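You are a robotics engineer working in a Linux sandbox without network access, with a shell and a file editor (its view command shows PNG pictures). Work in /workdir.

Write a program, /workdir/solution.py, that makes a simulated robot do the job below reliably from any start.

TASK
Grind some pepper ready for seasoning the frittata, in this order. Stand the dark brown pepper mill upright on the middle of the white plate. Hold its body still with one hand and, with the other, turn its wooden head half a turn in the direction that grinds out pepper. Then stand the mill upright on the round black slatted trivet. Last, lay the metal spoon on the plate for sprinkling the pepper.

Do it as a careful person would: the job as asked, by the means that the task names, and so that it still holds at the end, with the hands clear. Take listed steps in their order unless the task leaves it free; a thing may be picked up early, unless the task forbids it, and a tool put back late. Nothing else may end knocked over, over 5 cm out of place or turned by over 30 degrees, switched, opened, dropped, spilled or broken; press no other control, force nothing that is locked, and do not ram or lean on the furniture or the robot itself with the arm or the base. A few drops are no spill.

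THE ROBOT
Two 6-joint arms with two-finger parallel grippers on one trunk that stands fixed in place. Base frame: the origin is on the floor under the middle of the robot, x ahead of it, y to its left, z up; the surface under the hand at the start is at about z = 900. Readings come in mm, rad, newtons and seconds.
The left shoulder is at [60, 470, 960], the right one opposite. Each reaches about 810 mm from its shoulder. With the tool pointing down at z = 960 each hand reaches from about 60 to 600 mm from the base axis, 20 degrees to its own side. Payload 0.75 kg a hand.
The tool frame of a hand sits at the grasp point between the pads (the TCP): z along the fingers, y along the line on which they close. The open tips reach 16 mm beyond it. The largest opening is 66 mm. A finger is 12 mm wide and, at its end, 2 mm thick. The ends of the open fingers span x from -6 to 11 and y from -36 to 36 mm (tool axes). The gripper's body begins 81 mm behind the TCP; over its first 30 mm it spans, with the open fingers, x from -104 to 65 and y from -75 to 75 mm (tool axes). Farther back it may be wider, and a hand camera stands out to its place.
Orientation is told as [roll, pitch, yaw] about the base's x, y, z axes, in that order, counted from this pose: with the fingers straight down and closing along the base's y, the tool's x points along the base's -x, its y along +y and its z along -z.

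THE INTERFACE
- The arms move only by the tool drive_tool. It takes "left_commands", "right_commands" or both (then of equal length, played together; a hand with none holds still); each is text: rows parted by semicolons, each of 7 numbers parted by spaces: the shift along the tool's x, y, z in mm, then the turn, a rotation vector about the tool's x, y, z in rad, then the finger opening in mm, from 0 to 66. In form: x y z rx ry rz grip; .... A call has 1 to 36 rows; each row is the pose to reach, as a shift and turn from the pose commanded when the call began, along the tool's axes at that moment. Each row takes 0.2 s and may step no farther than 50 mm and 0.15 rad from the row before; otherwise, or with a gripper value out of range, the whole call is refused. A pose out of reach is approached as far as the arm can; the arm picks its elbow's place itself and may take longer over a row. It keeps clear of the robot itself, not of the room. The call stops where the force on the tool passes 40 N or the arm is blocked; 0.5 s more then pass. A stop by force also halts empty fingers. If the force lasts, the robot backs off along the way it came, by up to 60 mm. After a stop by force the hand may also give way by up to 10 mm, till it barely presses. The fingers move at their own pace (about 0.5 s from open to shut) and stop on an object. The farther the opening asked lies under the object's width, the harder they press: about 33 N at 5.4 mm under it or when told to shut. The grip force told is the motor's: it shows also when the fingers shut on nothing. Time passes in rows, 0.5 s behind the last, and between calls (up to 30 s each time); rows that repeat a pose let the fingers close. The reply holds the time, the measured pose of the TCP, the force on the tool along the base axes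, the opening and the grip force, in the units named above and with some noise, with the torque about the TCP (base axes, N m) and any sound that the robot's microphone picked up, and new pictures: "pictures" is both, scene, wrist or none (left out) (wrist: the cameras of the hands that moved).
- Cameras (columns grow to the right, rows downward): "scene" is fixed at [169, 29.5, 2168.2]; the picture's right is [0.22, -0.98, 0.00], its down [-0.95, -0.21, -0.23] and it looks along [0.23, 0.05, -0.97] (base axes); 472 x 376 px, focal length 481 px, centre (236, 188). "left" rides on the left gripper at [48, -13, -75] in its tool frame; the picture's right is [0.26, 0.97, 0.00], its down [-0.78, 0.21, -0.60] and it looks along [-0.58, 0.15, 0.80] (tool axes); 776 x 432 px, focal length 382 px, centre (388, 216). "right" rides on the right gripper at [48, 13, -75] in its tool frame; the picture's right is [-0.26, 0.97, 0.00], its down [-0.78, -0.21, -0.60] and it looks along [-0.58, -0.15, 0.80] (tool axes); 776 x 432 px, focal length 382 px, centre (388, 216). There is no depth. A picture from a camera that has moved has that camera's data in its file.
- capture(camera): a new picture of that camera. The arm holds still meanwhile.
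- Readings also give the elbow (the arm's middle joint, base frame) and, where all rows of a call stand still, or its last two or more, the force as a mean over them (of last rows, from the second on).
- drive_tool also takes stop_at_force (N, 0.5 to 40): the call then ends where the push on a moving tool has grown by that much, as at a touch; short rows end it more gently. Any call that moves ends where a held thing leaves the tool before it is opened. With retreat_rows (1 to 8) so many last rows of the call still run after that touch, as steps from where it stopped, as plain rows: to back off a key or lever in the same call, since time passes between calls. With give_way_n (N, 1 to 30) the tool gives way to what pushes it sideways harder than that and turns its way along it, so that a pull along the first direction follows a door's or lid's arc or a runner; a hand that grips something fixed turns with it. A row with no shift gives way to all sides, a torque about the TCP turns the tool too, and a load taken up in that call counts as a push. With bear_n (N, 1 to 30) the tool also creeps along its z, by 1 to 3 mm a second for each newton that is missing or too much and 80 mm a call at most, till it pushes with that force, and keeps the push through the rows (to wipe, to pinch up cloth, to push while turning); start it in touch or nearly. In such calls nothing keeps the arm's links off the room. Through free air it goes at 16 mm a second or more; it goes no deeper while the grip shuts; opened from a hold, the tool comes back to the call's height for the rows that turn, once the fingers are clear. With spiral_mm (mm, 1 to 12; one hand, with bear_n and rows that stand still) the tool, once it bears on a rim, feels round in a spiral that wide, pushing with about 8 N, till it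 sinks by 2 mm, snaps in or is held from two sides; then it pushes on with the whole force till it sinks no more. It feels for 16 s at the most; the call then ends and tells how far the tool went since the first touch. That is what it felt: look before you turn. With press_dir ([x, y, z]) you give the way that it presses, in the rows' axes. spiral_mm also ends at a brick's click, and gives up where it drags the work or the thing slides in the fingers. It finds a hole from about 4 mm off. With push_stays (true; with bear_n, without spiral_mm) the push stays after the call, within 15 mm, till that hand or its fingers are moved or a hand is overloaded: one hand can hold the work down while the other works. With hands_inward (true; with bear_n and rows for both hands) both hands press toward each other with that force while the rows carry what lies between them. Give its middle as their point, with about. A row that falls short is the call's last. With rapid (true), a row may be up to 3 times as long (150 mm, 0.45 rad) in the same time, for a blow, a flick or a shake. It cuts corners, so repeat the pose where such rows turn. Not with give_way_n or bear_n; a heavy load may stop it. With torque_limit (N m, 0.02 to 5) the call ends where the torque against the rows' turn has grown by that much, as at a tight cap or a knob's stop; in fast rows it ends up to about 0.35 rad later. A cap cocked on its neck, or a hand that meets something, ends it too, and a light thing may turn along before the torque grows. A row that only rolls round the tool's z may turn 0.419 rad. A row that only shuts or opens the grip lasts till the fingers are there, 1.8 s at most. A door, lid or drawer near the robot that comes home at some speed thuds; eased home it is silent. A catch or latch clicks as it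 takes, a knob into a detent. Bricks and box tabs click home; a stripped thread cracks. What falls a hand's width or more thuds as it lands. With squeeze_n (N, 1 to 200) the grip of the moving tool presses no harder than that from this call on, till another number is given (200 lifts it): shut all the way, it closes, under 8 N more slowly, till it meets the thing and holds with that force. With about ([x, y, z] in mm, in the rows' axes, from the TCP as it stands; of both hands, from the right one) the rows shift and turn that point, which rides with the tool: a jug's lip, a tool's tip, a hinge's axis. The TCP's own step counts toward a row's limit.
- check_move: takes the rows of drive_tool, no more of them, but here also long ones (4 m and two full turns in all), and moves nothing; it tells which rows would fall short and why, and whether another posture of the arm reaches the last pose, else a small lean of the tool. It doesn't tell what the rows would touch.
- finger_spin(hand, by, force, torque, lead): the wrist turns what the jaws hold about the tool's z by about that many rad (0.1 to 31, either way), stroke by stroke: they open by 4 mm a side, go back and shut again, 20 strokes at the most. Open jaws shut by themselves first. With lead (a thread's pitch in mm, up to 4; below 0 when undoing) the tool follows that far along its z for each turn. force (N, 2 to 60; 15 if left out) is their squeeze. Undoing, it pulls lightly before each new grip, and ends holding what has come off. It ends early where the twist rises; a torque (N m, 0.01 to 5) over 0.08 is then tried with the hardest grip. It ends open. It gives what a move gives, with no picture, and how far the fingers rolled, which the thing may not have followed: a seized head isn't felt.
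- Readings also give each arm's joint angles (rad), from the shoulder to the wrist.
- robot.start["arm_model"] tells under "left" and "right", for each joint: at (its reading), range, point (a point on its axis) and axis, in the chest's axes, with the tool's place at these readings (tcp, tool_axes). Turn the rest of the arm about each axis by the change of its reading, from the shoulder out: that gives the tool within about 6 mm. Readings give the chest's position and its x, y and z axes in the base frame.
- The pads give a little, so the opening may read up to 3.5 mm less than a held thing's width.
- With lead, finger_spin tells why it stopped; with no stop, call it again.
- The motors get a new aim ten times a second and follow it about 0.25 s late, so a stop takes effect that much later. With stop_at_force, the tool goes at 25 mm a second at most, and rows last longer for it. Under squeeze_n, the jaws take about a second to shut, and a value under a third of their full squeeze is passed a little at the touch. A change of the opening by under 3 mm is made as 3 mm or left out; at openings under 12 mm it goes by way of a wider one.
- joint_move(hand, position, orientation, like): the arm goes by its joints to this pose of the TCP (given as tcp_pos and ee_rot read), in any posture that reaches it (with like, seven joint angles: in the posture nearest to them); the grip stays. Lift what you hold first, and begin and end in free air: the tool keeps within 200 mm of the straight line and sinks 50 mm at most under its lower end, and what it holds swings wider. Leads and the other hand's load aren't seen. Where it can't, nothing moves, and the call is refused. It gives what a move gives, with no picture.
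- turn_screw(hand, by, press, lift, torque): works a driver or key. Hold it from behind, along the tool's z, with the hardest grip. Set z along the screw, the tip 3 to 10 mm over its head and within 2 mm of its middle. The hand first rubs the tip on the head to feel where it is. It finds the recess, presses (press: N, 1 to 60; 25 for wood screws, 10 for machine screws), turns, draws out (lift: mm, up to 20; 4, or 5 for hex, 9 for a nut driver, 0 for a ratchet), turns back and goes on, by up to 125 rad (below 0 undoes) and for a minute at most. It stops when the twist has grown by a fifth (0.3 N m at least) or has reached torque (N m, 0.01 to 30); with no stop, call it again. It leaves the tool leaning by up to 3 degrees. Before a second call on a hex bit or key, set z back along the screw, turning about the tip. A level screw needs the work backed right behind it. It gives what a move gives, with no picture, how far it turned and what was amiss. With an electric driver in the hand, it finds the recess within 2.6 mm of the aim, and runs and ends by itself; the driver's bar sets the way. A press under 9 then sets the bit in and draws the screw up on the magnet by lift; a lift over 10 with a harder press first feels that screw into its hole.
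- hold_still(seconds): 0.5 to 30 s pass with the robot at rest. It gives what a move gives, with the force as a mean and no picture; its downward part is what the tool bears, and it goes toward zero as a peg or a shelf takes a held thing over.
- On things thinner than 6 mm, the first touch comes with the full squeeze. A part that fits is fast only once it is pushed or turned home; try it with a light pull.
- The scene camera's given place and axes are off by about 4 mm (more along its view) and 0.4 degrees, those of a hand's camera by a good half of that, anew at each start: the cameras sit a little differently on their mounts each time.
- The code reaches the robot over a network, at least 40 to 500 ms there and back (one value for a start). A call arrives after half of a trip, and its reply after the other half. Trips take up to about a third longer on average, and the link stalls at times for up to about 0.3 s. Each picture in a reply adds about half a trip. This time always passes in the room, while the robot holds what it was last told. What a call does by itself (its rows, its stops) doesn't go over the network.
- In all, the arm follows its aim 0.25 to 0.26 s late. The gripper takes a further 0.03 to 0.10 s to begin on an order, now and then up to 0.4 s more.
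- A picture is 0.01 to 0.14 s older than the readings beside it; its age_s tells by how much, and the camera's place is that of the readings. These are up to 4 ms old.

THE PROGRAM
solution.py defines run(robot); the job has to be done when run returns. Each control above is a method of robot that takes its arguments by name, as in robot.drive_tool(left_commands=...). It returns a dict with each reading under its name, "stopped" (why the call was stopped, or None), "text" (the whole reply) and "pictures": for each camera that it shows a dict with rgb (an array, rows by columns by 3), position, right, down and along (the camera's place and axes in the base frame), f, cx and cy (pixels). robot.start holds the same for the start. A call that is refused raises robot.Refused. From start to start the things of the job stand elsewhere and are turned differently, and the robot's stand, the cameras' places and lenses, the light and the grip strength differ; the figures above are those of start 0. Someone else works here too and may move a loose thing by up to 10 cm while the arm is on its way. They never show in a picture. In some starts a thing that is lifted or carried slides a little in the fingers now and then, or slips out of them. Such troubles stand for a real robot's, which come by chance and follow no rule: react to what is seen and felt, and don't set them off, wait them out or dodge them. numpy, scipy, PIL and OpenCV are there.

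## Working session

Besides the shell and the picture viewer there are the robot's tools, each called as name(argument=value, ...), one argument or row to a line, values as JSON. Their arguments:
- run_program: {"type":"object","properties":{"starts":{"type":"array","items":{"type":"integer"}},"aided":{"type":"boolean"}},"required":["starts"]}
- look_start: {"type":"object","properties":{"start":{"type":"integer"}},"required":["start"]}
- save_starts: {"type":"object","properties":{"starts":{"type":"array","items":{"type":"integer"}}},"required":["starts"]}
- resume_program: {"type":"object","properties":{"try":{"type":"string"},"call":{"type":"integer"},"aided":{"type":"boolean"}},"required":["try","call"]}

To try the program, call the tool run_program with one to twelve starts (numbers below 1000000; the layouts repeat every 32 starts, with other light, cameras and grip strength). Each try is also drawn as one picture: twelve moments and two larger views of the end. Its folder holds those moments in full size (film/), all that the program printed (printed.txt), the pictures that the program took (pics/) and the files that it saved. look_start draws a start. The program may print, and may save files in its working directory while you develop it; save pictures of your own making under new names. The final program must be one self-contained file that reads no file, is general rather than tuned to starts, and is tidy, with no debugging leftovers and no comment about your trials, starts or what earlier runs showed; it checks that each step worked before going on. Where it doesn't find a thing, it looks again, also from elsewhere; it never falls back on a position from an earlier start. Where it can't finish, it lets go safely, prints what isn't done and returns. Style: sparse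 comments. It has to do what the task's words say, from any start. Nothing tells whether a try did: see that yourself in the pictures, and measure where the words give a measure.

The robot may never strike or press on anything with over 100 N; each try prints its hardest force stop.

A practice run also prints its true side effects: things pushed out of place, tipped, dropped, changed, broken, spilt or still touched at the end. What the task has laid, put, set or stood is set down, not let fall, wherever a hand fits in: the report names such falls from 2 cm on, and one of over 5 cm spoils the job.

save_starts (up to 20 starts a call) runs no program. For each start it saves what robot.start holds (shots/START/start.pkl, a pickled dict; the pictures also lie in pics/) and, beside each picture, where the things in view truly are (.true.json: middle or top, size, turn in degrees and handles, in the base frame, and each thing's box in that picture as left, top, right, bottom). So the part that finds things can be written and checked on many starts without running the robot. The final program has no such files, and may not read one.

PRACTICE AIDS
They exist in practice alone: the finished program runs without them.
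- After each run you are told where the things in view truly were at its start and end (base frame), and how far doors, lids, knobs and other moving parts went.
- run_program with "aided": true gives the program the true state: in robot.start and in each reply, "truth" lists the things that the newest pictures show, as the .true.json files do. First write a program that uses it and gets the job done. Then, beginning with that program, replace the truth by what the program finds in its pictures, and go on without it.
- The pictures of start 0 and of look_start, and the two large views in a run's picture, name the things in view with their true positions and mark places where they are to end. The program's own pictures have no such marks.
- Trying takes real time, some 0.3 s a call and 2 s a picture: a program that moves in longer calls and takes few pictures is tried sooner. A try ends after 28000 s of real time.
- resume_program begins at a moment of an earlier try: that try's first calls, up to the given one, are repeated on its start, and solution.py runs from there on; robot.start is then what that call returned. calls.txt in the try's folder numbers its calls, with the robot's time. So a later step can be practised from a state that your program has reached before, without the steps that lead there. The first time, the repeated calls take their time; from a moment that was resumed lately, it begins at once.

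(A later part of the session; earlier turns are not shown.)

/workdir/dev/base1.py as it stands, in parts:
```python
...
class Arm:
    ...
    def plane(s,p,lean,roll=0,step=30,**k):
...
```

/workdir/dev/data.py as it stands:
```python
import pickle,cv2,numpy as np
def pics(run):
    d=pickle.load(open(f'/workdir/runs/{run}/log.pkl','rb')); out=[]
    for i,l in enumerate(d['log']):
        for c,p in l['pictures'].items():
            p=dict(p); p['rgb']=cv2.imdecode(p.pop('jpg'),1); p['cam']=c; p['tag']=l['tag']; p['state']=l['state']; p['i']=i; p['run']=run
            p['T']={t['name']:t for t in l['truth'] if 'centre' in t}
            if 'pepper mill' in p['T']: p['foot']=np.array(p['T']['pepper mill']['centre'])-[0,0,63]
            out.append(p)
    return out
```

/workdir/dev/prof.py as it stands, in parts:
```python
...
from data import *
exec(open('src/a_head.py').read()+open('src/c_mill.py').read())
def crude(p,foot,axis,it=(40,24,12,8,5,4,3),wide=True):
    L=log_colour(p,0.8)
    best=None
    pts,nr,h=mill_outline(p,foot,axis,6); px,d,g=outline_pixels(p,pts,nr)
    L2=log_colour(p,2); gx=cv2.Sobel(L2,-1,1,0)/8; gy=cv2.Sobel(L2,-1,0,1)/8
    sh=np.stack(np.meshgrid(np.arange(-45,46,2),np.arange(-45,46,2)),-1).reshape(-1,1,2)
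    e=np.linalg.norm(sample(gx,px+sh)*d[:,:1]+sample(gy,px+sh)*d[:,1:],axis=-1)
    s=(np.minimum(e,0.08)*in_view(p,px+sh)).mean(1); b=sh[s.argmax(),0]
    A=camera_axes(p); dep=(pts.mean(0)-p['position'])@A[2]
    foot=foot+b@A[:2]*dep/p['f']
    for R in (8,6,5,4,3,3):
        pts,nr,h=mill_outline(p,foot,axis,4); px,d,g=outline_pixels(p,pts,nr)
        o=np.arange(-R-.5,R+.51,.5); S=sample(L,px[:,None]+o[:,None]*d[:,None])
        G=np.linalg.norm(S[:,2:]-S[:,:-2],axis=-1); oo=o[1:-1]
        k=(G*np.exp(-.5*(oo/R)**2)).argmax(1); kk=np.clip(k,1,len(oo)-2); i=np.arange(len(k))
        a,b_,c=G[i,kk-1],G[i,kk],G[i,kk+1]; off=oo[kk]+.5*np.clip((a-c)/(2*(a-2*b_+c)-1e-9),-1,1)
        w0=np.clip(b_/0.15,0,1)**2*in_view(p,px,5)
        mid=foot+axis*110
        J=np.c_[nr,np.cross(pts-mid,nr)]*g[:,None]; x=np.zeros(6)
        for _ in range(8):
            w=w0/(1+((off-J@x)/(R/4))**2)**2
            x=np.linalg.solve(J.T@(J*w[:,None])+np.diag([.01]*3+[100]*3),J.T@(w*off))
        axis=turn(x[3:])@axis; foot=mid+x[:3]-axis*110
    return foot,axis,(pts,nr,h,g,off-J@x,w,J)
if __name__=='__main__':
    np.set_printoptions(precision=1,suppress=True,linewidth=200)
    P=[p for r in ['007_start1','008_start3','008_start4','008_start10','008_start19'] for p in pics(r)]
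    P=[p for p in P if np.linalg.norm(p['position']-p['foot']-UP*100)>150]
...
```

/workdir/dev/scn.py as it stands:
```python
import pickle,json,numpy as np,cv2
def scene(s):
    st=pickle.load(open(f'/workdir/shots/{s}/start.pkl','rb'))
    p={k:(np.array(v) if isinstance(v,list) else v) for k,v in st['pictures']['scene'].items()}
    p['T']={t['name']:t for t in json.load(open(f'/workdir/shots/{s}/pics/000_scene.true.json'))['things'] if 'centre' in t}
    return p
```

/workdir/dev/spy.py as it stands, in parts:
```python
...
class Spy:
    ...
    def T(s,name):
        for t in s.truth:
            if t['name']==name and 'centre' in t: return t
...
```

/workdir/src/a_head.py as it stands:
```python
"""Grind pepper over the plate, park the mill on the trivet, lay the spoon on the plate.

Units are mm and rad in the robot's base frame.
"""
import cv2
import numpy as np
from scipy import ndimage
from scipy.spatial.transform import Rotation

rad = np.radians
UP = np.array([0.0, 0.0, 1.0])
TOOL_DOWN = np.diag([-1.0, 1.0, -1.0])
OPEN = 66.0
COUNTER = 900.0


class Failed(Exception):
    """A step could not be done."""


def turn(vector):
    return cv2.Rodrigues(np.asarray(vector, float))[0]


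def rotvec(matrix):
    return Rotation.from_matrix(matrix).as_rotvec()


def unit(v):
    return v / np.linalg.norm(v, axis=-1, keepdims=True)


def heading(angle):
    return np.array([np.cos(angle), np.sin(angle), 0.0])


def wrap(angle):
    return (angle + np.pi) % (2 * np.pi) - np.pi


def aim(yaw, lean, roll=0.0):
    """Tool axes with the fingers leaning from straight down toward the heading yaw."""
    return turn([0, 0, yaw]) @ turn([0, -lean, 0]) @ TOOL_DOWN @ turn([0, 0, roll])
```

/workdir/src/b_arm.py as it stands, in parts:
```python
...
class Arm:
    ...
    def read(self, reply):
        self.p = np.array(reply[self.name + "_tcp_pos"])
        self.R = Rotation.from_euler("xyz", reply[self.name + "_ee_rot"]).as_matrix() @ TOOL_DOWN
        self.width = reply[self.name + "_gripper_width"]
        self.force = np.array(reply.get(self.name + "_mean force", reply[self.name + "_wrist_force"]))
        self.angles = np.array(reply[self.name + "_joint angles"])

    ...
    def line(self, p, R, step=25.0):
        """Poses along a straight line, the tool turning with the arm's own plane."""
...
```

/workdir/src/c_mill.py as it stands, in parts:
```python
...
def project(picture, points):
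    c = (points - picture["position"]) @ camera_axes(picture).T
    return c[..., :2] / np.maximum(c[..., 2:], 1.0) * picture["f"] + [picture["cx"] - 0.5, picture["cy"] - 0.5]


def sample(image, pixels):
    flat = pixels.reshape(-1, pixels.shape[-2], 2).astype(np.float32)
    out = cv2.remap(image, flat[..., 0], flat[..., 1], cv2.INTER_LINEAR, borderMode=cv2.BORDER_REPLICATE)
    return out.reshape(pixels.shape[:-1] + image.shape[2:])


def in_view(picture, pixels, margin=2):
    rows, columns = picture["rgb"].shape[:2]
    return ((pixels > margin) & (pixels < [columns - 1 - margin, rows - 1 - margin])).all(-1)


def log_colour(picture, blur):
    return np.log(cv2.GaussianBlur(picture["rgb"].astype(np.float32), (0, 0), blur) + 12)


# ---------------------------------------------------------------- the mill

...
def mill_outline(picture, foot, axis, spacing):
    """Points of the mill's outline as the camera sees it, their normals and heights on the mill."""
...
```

View /workdir/view/a.png

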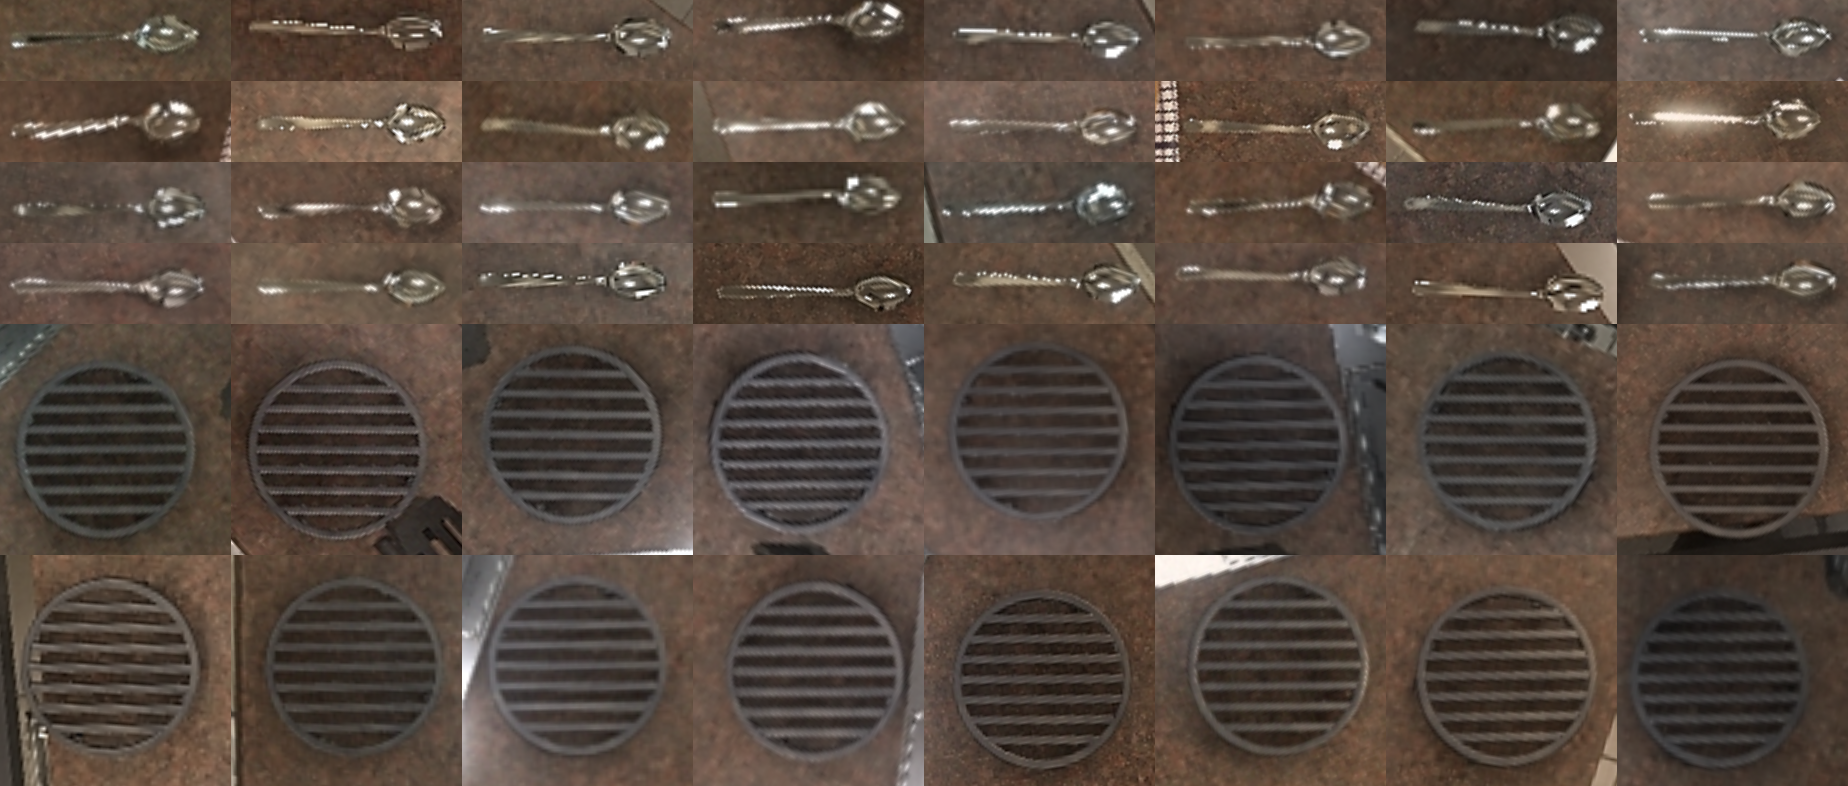

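```bash
cd /workdir && python3 - <<'E'
s=open('src/c_mill.py').read()
i=s.index('# ---------------------------------------------------------------- the mill')
open('src/c_pictures.py','w').write(s[:i]); open('src/e_mill.py','w').write(s[i:])
E
rm src/c_mill.py
cat > src/d_flat.py <<'E'
# ---------------------------------------------------------------- flat things

Seen = namedtuple("Seen", "place yaw score")


class TopView:
    """A picture redrawn as seen from straight above, on a level plane."""

    def __init__(self, picture, height, near=None, radius=0.0, step=2.5):
        low, high = WORKTOP if near is None else (near[:2] - radius, near[:2] + radius)
        x, y = np.meshgrid(*(np.arange(a - 150, b + 150, step) for a, b in zip(low, high)), indexing="ij")
        self.step = step
        self.points = np.stack([x, y, np.full_like(x, height)], -1)
        self.allowed = (x >= low[0]) & (x <= high[0]) & (y >= low[1]) & (y <= high[1])
        pixels = project(picture, self.points)
        self.shown = in_view(picture, pixels, 0)
        self.colour = sample(log_colour(picture, 0.4), pixels)

    def blur(self, image, mm):
        return cv2.GaussianBlur(image, (0, 0), mm / self.step)

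    def match(self, feature, template, reach, yaws):
        """Best place and yaw of a template that is given as a function of (along, across)."""
        n = int(reach / self.step)
        x, y = np.mgrid[-n:n + 1, -n:n + 1] * self.step
        feature = (feature * self.shown).astype(np.float32)
        best = Seen(None, 0.0, -np.inf)
        for yaw in yaws:
            kernel = template(x * np.cos(yaw) + y * np.sin(yaw), y * np.cos(yaw) - x * np.sin(yaw))
            score = cv2.filter2D(feature, -1, kernel.astype(np.float32), borderType=cv2.BORDER_CONSTANT)
            at = np.unravel_index(np.where(self.allowed, score, -9).argmax(), score.shape)
            if score[at] > best.score:
                i, j = at
                shift = [peak(*score[i - 1:i + 2, j]), peak(*score[i, j - 1:j + 2]), 0]
                best = Seen(self.points[at] + self.step * np.array(shift), yaw, float(score[at]))
        return best


def share(mask):
    return mask / mask.sum()


def see_plate(picture, near=None, radius=0.0):
    view = TopView(picture, PLATE_RIM, near, radius)
    light = view.colour.mean(-1)
    edge = np.clip((view.blur(light, 2) - view.blur(light, 8)) / 0.15, -1, 1)

    def rim(u, v):
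        r = np.hypot(u, v) - 134
        kernel = -r * np.exp(-0.5 * (r / 4) ** 2)
        return kernel / abs(kernel).sum()

    return view.match(edge, rim, 146, [0.0])


def see_trivet(picture, near=None, radius=0.0):
    view = TopView(picture, TRIVET_TOP, near, radius)
    blue = 1.5 * view.colour[..., 2] - 0.5 * view.colour[..., 0]
    bars = np.clip((view.blur(blue, 1.5) - view.blur(blue, 7)) / 0.08, -1, 1)

    def slats(u, v):
        r = np.hypot(u, v)
        kernel = np.where(r < 76, np.cos(2 * np.pi * v / 20.4), 1.5 * np.cos(2 * np.pi * (r - 86) / 20) * (r < 96))
        return kernel / abs(kernel).sum()

    return view.match(bars, slats, 98, rad(np.arange(0, 180, 5)))


def spoon_shape(u, v, grow):
    bowl = np.hypot((u - 64) / (30 + grow), v / (19.5 + grow)) < 1
    handle = (abs(u + 30) < 64 + grow) & (abs(v) < np.interp(u, [-94, 34], [7.5, 4]) + grow)
    return bowl, handle & ~bowl


def see_spoon(picture, height, near=None, radius=0.0, yaws=rad(np.arange(0, 360, 4)), step=2.5):
    """The spoon's middle, with the yaw from its handle toward its bowl."""
    view = TopView(picture, height, near, radius, step)
    ground = cv2.medianBlur((view.colour * 45).astype(np.uint8), int(40 / step) * 2 + 1) / 45
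    odd = view.blur(view.colour, 1.2) - ground
    unlike = np.hypot(odd.mean(-1) / 0.4, (odd[..., 0] - odd[..., 1]) / 0.15)
    unlike = np.clip(unlike - 0.25, 0, 1)

    def spoon(u, v):
        bowl, handle = spoon_shape(u, v, 0)
        inner, outer = (np.logical_or(*spoon_shape(u, v, grow)) for grow in (4, 14))
        flank = outer & ~inner
        return (share(bowl) + share(handle)) / 2 - (share(flank & (u > 25)) + share(flank & (u <= 25))) / 2

    return view.match(unlike, spoon, 112, yaws)


E
cat >> src/c_pictures.py <<'E'
def peak(a, b, c):
    """Offset of a parabola's top from the middle one of three samples."""
    return np.clip((a - c) / np.minimum(2 * (a - 2 * b + c), -1e-9), -1, 1)


E
python3 - <<'E'
s=open('/workdir/src/a_head.py').read()
s=s.replace("import cv2\n","from collections import namedtuple\n\nimport cv2\n")
s=s.replace("COUNTER = 900.0\n","COUNTER = 900.0\nPLATE_WELL, PLATE_RIM, TRIVET_TOP = COUNTER + 6, COUNTER + 24, COUNTER + 18\nWORKTOP = np.array([[240.0, -640.0], [720.0, 680.0]])\n")
open('/workdir/src/a_head.py','w').write(s)
E
cat > dev/lib.py <<'E'
import sys,glob,time; sys.path.insert(0,'/workdir/dev')
from scn import *
from data import *
exec(''.join(open(f).read() for f in sorted(glob.glob('/workdir/src/*.py'))))
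np.set_printoptions(precision=1,suppress=True,linewidth=220)
E
cat > dev/t_scene.py <<'E'
exec(open('/workdir/dev/lib.py').read())
for s in range(32):
    p=scene(s); T=p['T']; t0=time.time()
    a=see_plate(p); t1=time.time(); b=see_trivet(p); t2=time.time(); c=see_spoon(p,908); t3=time.time()
    e=lambda x,n:(x.place-T[n]['centre'])[:2] if n in T else x.place
    print(s,'%.2f %.2f %.2f'%(a.score,b.score,c.score),e(a,'dinner plate'),e(b,'trivet'),e(c,'spoon'),round(np.degrees(wrap(c.yaw-rad(T['spoon']['yaw'])))),'%.2f %.2f %.2f'%(t1-t0,t2-t1,t3-t2))
E
python3 dev/t_scene.py
```

```text
0 0.85 0.78 0.59 [ -0.3 -12.4] [ -0.7 -13.5] [ -1.2 -12.5] -3 0.05 0.22 0.58
1 0.86 0.82 0.63 [-11.8   1.7] [-13.    3.4] [-12.   -0.7] 0 0.03 0.22 0.57
2 0.85 0.81 0.63 [-3.6  5. ] [-5.1  6.5] [241.3 863.7] 38 0.02 0.22 0.58
3 0.82 0.73 0.67 [ -4.9 -15.1] [444.5 101.2 918. ] [ -2.9 -18.4] -1 0.03 0.21 0.57
4 0.82 0.79 0.65 [-7.7  0.5] [-9.7  1.8] [-5.8  1.1] 2 0.02 0.21 0.56
5 0.80 0.83 0.62 [-5.   6.1] [-5.3  6.7] [148.4 876. ] 142 0.02 0.21 0.58
6 0.84 0.83 0.75 [-12.4   2.8] [-13.3   3.6] [-13.5   0.4] 3 0.03 0.21 0.59
7 0.82 0.81 0.52 [-1.3 -3.8] [-1.7 -4. ] [ 0.4 -7.2] 0 0.03 0.22 0.58
8 0.90 0.79 0.73 [-9.4  4.9] [-9.7  5.1] [-8.7  4.4] -6 0.03 0.21 0.59
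9 0.93 0.74 0.55 [-5.2 -0.3] [-7.8 -2.4] [193.9 282.9] -57 0.02 0.21 0.59
10 0.84 0.83 0.64 [ 7.7 -3.4] [ 8.  -3.5] [ 5.6 -4.7] 4 0.03 0.22 0.58
11 0.72 0.81 0.71 [0.3 4.1] [2.2 4.6] [-1.5  3. ] 0 0.02 0.22 0.58
12 0.84 0.81 0.56 [6.3 1.2] [5.4 0.9] [222. 841.] -131 0.03 0.22 0.58
13 0.91 0.77 0.52 [-5.6 -6.5] [-5.3 -7.1] [124.2 718.2] -92 0.03 0.21 0.59
14 0.72 0.77 0.50 [1.9 5.9] [ 3.  10.1] [-1.1  2.6] -3 0.03 0.22 0.60
15 0.78 0.87 0.63 [-5.7 -3.6] [-7.2 -2.5] [180.5 794.6] -108 0.03 0.22 0.61
16 0.80 0.83 0.55 [ 9.5 -5.1] [13.1 -6.1] [249.8 202.9] -90 0.03 0.23 0.57
17 0.92 0.72 0.52 [-1.4  5.3] [-1.9  4.1] [-0.6  7.5] 0 0.03 0.21 0.58
18 0.64 0.78 0.49 [-4.8  1.4] [-7.   2.3] [259.9 240.2] 13 0.03 0.21 0.58
19 0.89 0.78 0.66 [ 1.7 -6.3] [ 1.5 -7.4] [ 3.  -5.1] -2 0.02 0.21 0.57
20 0.84 0.83 0.61 [-2.5  3.6] [-2.6  5.3] [1.1 5. ] -1 0.02 0.22 0.57
21 0.85 0.76 0.51 [6.4 8.1] [7.  7.3] [-2.1  3. ] -2 0.03 0.21 0.58
22 0.88 0.81 0.60 [4.8 1.5] [3.3 2.7] [ 4.9 -0.7] 1 0.03 0.22 0.60
23 0.89 0.73 0.60 [-3.9 -7.6] [-4.7 -9.2] [ 94.1 919.7] -165 0.03 0.22 0.59
24 0.83 0.78 0.61 [5.5 6.6] [5.4 7.1] [5.2 6.4] 3 0.03 0.22 0.58
25 0.87 0.78 0.55 [-0.5  4.6] [-0.4  3.5] [141.3 361.1] 168 0.03 0.22 0.59
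26 0.94 0.79 0.55 [3.1 5. ] [1.  5.5] [106.7 205.3] -160 0.03 0.23 0.61
27 0.86 0.83 0.56 [10.3 -2.2] [11.5  1. ] [ 9.5 -2.9] 1 0.03 0.22 0.58
28 0.92 0.80 0.64 [-9.3 -3.4] [-12.   -4.3] [230.9 870.9] 57 0.03 0.21 0.58
29 0.87 0.81 0.61 [-7.4  2.7] [-8.   2.7] [183.6 871.5] 27 0.03 0.21 0.58
30 0.90 0.79 0.53 [-3.  -8.1] [-6.8 -7.6] [247.1 902.5] -127 0.02 0.21 0.58
31 0.87 0.84 0.59 [ -0.9 -10.7] [ -0.5 -12.6] [281.5 323.4] 72 0.03 0.22 0.58
```

```bash
cd /workdir && python3 - <<'E'
s=open('/workdir/src/d_flat.py').read()
s=s.replace("""    unlike = np.clip(unlike - 0.25, 0, 1)
""","""    unlike = np.clip(unlike - 0.25, 0, 1)
    if near is None:
        front = view.allowed & view.shown & (view.points[..., 0] < 480)
        tint = ground - np.median(ground[front], axis=0)
        bare = (abs(tint[..., 0] - tint[..., 2]) < 0.17) & (abs(tint.mean(-1)) < 0.6) & view.shown
        view.allowed &= view.blur(bare.astype(np.float32), 25) > 0.6
""")
s=s.replace("""        return (share(bowl) + share(handle)) / 2 - (share(flank & (u > 25)) + share(flank & (u <= 25))) / 2
""","""        return (share(bowl) + share(handle)) / 2 - 0.7 * (share(flank & (u > 25)) + share(flank & (u <= 25)))
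""")
open('/workdir/src/d_flat.py','w').write(s)
E
cat > dev/t_scene.py <<'E'
exec(open('/workdir/dev/lib.py').read())
for s in range(32):
    p=scene(s); T=p['T']
    c=see_spoon(p,908)
    e=lambda x,n:(x.place-T[n]['centre'])[:2] if n in T else x.place
    # blank the spoon, see best false score
    q=dict(p); im=p['rgb'].copy(); m=np.zeros(im.shape[:2],np.uint8)
    a,b=project(p,np.array([c.place+95*heading(c.yaw),c.place-95*heading(c.yaw)])).astype(int)
    cv2.line(m,tuple(a),tuple(b),1,24); q['rgb']=cv2.inpaint(im,m,3,cv2.INPAINT_TELEA)
    d=see_spoon(q,908)
    print(s,'%.2f false %.2f'%(c.score,d.score),d.place,e(c,'spoon'),round(np.degrees(wrap(c.yaw-rad(T['spoon']['yaw'])))))
E
python3 dev/t_scene.py
```

```text
0 0.58 false 0.36 [ 607.5 -300.4  908. ] [ -1.2 -12.5] -3
1 0.61 false 0.36 [ 672.5 -531.8  908. ] [-12.1  -0.7] 0
2 0.45 false 0.36 [656.2 183.1 908. ] [-2.   3.2] 2
3 0.63 false 0.32 [ 524.1 -417.7  908. ] [ -2.9 -18.4] -1
4 0.64 false 0.46 [539.8 641.2 908. ] [-5.8  1. ] 2
5 0.60 false 0.37 [ 524.5 -193.8  908. ] [-4.   4.3] -2
6 0.74 false 0.39 [683.  180.5 908. ] [-13.5   0.4] 3
7 0.51 false 0.40 [470.  -5. 908.] [ 0.5 -7.2] 0
8 0.70 false 0.27 [685.8   7.5 908. ] [-8.8  4.3] -6
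9 0.49 false 0.41 [467.5  52.5 908. ] [-2.8 -0.3] -1
10 0.62 false 0.37 [ 610.  -290.4  908. ] [ 5.5 -4.4] 4
11 0.70 false 0.32 [ 608.1 -284.6  908. ] [-1.4  2.9] 0
12 0.46 false 0.46 [ 421.3 -208.6  908. ] [-173.3  847.1] 137
13 0.47 false 0.33 [523.  -90.1 908. ] [-10.4  -7.4] 0
14 0.46 false 0.35 [ 531.9 -393.7  908. ] [-1.1  2.6] -3
15 0.58 false 0.57 [544.4 617.1 908. ] [-2.5 -3.8] 0
16 0.42 false 0.41 [ 375.3 -119.8  908. ] [107.3 153.2] -146
17 0.50 false 0.33 [530.6 -95.  908. ] [-0.6  7.5] 0
18 0.48 false 0.33 [560.1 190.  908. ] [-4.  -0.5] -3
19 0.64 false 0.30 [ 530.4 -412.9  908. ] [ 2.9 -5.1] -2
20 0.59 false 0.38 [ 608.7 -282.3  908. ] [1.6 4.9] -1
21 0.48 false 0.40 [ 614.4 -277.2  908. ] [-2.5  1. ] -2
22 0.58 false 0.35 [555.2 630.4 908. ] [ 4.9 -0.7] 1
23 0.43 false 0.39 [455. -65. 908.] [-2.4 -8.4] 3
24 0.60 false 0.37 [557.5 479.6 908. ] [5.3 6.4] 3
25 0.40 false 0.39 [564.8 147.5 908. ] [-0.6  4.4] 0
26 0.43 false 0.42 [471.5 -47.5 908. ] [4.7 5.1] 0
27 0.54 false 0.37 [568.2 527.5 908. ] [ 9.6 -2.9] 1
28 0.55 false 0.47 [ 307.  -235.2  908. ] [230.9 870.8] 57
29 0.59 false 0.35 [ 600.  -282.2  908. ] [-8.   0.6] 3
30 0.43 false 0.34 [ 605.  -292.4  908. ] [ -1.3 -10.4] 1
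31 0.49 false 0.48 [466.9  36.  908. ] [  1.9 -13.7] 0
```

```bash
cd /workdir && python3 - <<'E'
s=open('/workdir/src/d_flat.py').read()
i=s.index('def see_spoon')
s=s[:i]+'''def see_spoon(picture, height, near=None, radius=0.0, yaws=rad(np.arange(0, 360, 4)), step=2.5):
    """The spoon's middle, with the yaw from its handle toward its bowl."""
    view = TopView(picture, height, near, radius, step)
    ground = cv2.medianBlur((view.colour * 45).astype(np.uint8), int(30 / step) * 2 + 1) / np.float32(45)
    odd = view.blur(view.colour - view.blur(ground, 3), 1.2)
    odd = np.dstack([odd.mean(-1), odd[..., 0] - odd[..., 1]])
    front = view.allowed & view.shown & (view.points[..., 0] < view.points[view.allowed, 0].mean() + 30)
    grain = np.maximum(1.5 * np.median(abs(odd[front]), axis=0), [0.03, 0.012])
    unlike = np.clip((np.linalg.norm(odd / grain, axis=-1) - 1.8) / 3, 0, 1)
    if near is None:
        tint = ground - np.median(ground[front], axis=0)
        unlike[(abs(tint[..., 0] - tint[..., 2]) > 0.2) | (abs(tint.mean(-1)) > 0.7)] = 1

    def spoon(u, v):
        bowl, handle = spoon_shape(u, v, 0)
        inner, outer = (np.logical_or(*spoon_shape(u, v, grow)) for grow in (4, 14))
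        flank = outer & ~inner
        return (share(bowl) + share(handle)) / 2 - 0.8 * (share(flank & (u > 25)) + share(flank & (u <= 25)))

    return view.match(unlike, spoon, 112, yaws)


'''
open('/workdir/src/d_flat.py','w').write(s)
E
python3 dev/t_scene.py
```

```text
0 0.72 false 0.32 [ 687.4 -517.3  908. ] [ -1.1 -12.2] -3
1 0.66 false 0.44 [ 672.  -530.7  908. ] [-12.   -0.5] 0
2 0.68 false 0.29 [ 549.7 -607.7  908. ] [-0.6  5.7] 2
3 0.62 false 0.28 [ 331.  -582.9  908. ] [  0.6 -19.2] -1
4 0.83 false 0.30 [ 687.2 -413.   908. ] [-5.6  1. ] 2
5 0.77 false 0.24 [ 239.3 -320.5  908. ] [-3.8  4.8] -2
6 0.86 false 0.28 [ 676.8 -465.3  908. ] [-13.2   2.4] 3
7 0.75 false 0.26 [274.2 675.7 908. ] [ 1.3 -7. ] 0
8 0.66 false 0.22 [618.6 233.3 908. ] [-6.1  3.3] -6
9 0.78 false 0.24 [523.5 -44.5 908. ] [-5.   1.4] -1
10 0.76 false 0.36 [ 689.8 -535.3  908. ] [ 5.5 -4.5] 4
11 0.84 false 0.32 [ 584.3 -539.7  908. ] [-1.2  2.9] 0
12 0.71 false 0.53 [240.7 640.4 908. ] [ 8.  -1.1] 1
13 0.57 false 0.35 [ 653.3 -453.1  908. ] [-9.3 -6.8] 0
14 0.60 false 0.27 [ 287.4 -639.7  908. ] [1.3 4.5] -3
15 0.56 false 0.22 [543.6 649.8 908. ] [-2.  -4.5] 0
16 0.64 false 0.22 [237.5 549.9 908. ] [ 6.2 -5.9] -2
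17 0.59 false 0.19 [239.  434.9 908. ] [0.7 9. ] 0
18 0.72 false 0.18 [328.3 630.2 908. ] [-3.1 -1.3] -3
19 0.74 false 0.32 [ 391.4 -584.2  908. ] [ 2.5 -6.5] -2
20 0.74 false 0.28 [ 678.  -512.1  908. ] [1.3 4.9] -1
21 0.58 false 0.36 [447.6 642.3 908. ] [-1.9  2.9] -2
22 0.75 false 0.24 [ 241.9 -371.   908. ] [ 4.6 -0.4] 1
23 0.71 false 0.19 [261.7 592.3 908. ] [-0.9 -7.8] 3
24 0.81 false 0.32 [ 592.3 -607.2  908. ] [5.6 7.2] -1
25 0.74 false 0.20 [285.7 586.1 908. ] [-0.3  3.5] 0
26 0.73 false 0.25 [277.9 660.9 908. ] [5. 5.] 0
27 0.69 false 0.25 [ 603.3 -399.5  908. ] [ 9.7 -2.9] 1
28 0.56 false 0.34 [ 583.2 -552.2  908. ] [-1.7  0.9] 1
29 0.76 false 0.36 [ 720.9 -567.9  908. ] [-8.  1.] 3
30 0.48 false 0.28 [303.1 587.6 908. ] [ 0.8 -7.8] 1
31 0.67 false 0.38 [547.4 584.4 908. ] [  3.  -14.7] 0
```

```bash
cd /workdir && cat > dev/t_col.py <<'E'
exec(open('/workdir/dev/lib.py').read())
src=open('dev/prof.py').read(); exec(src[src.index('def crude'):src.index("if __name__")])
np.set_printoptions(precision=2)
def inner(p,foot,axis):
    pts,nr,h=mill_outline(p,foot,axis,2); k=h<172
    c=foot+h[k,None]*axis; q=np.concatenate([c+(pts[k]-c)*t for t in (0.1,.4,.7)])
    px=project(p,q); px=px[in_view(p,px)]
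    L=sample(log_colour(p,.5),px[None])[0]
    f=np.c_[L[:,0],L[:,0]-L[:,1],L[:,1]-L[:,2]]
    return np.percentile(f,[10,50,90],axis=0).T.ravel()
for s in range(0,32,2):
    p=scene(s); T=p['T']; a=see_plate(p); off=(a.place-T['dinner plate']['centre'])*[1,1,0]
    foot=np.array(T['pepper mill']['centre'])-[0,0,63]+off
    col=lambda q:(lambda L:np.array([L[0],L[0]-L[1],L[1]-L[2]]))(sample(log_colour(p,2),project(p,np.array([[q]])))[0,0])
    print(s,inner(p,foot,UP),'board',col(foot+[-20,-200,0]),'bowl',col(foot+[20,-130,110]),'ctr',col(np.array([480,foot[1]+140,900])))
for r in ['007_start1','008_start3','008_start4','008_start10','008_start19']:
    P=pics(r)
    for p in [P[0],P[10],P[13],P[-4]]:
        f,a,_=crude(p,p['foot']*1.,UP); print(r,p['cam'],inner(p,f,a))
E
python3 dev/t_col.py
```

```text
0 [4.79 4.98 5.11 0.25 0.42 0.48 0.25 0.51 0.63] board [5.44 0.2  0.48] bowl [5.1  0.15 0.75] ctr [4.7  0.15 0.15]
2 [4.81 5.02 5.21 0.22 0.41 0.49 0.16 0.43 0.56] board [5.44 0.22 0.41] bowl [5.18 0.16 0.63] ctr [4.9  0.14 0.08]
4 [4.71 4.97 5.26 0.27 0.42 0.46 0.09 0.35 0.41] board [5.43 0.21 0.37] bowl [5.32 0.25 0.62] ctr [4.88 0.17 0.07]
6 [4.48 4.71 5.   0.24 0.43 0.47 0.11 0.4  0.49] board [5.15 0.22 0.4 ] bowl [5.18 0.27 0.64] ctr [4.58 0.13 0.07]
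8 [4.92 5.08 5.2  0.31 0.49 0.55 0.24 0.49 0.67] board [5.48 0.29 0.48] bowl [5.24 0.67 0.44] ctr [4.78 0.25 0.17]
10 [4.85 5.   5.11 0.28 0.47 0.51 0.22 0.47 0.55] board [5.47 0.25 0.48] bowl [5.39 0.3  0.73] ctr [4.68 0.19 0.15]
12 [4.91 5.03 5.25 0.2  0.44 0.51 0.12 0.36 0.58] board [5.55 0.2  0.35] bowl [5.23 0.33 0.63] ctr [4.64 0.21 0.13]
14 [4.91 5.11 5.3  0.3  0.47 0.54 0.23 0.49 0.63] board [5.49 0.25 0.47] bowl [5.19 0.24 0.76] ctr [4.77 0.24 0.17]
16 [4.8  4.93 5.08 0.22 0.39 0.47 0.12 0.37 0.54] board [5.37 0.19 0.34] bowl [5.16 0.27 0.6 ] ctr [4.64 0.17 0.11]
18 [4.91 5.04 5.22 0.26 0.41 0.46 0.09 0.38 0.51] board [5.53 0.2  0.33] bowl [5.35 0.19 0.64] ctr [4.92 0.17 0.08]
20 [4.76 4.92 5.05 0.2  0.37 0.4  0.12 0.38 0.44] board [5.39 0.15 0.36] bowl [5.29 0.21 0.61] ctr [4.67 0.11 0.06]
22 [4.71 4.94 5.08 0.27 0.4  0.45 0.14 0.34 0.45] board [5.39 0.19 0.34] bowl [5.14 0.15 0.6 ] ctr [4.73 0.14 0.04]
24 [4.92 5.14 5.3  0.17 0.39 0.48 0.06 0.3  0.4 ] board [5.52 0.23 0.34] bowl [5.23 0.18 0.58] ctr [4.9  0.16 0.05]
26 [4.8  4.93 5.11 0.25 0.4  0.46 0.15 0.36 0.56] board [5.45 0.18 0.35] bowl [5.19 0.22 0.62] ctr [4.68 0.16 0.09]
28 [4.77 4.96 5.19 0.33 0.44 0.49 0.21 0.4  0.51] board [5.5  0.23 0.43] bowl [5.28 0.18 0.66] ctr [4.88 0.16 0.12]
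30 [4.81 5.05 5.18 0.31 0.5  0.57 0.21 0.48 0.65] board [5.46 0.27 0.45] bowl [5.24 0.24 0.75] ctr [4.79 0.23 0.14]
007_start1 left [4.79 5.03 5.19 0.42 0.52 0.6  0.27 0.46 0.64]
007_start1 left [4.69 4.95 5.07 0.4  0.54 0.59 0.25 0.51 0.65]
007_start1 left [4.91 5.22 5.36 0.33 0.45 0.56 0.22 0.35 0.56]
007_start1 right [4.58 4.79 4.98 0.35 0.52 0.6  0.19 0.47 0.71]
008_start3 right [4.53 4.85 5.06 0.39 0.51 0.56 0.33 0.56 0.75]
008_start3 right [4.3  4.7  4.93 0.39 0.51 0.56 0.34 0.57 0.72]
008_start3 right [4.32 4.7  5.09 0.22 0.35 0.49 0.22 0.32 0.52]
008_start3 left [4.57 4.81 5.01 0.33 0.47 0.56 0.2  0.43 0.67]
008_start4 left [4.69 4.94 5.12 0.39 0.5  0.55 0.2  0.4  0.57]
008_start4 left [4.69 4.94 5.1  0.37 0.5  0.55 0.17 0.43 0.57]
008_start4 left [4.63 4.97 5.22 0.29 0.42 0.51 0.13 0.28 0.47]
008_start4 right [4.54 4.81 4.98 0.34 0.52 0.6  0.19 0.47 0.69]
008_start10 left [4.68 4.97 5.13 0.37 0.49 0.55 0.27 0.45 0.63]
008_start10 left [4.55 4.78 5.01 0.35 0.48 0.55 0.25 0.46 0.65]
008_start10 left [4.66 5.   5.13 0.27 0.4  0.51 0.2  0.31 0.51]
008_start10 right [4.4  4.61 4.79 0.35 0.5  0.59 0.27 0.5  0.77]
008_start19 right [4.44 4.73 4.9  0.37 0.5  0.55 0.26 0.51 0.7 ]
008_start19 right [4.23 4.54 4.74 0.38 0.5  0.55 0.28 0.52 0.68]
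008_start19 right [4.22 4.61 4.96 0.22 0.36 0.47 0.16 0.28 0.45]
008_start19 left [4.61 4.84 5.02 0.29 0.43 0.51 0.22 0.42 0.69]
```

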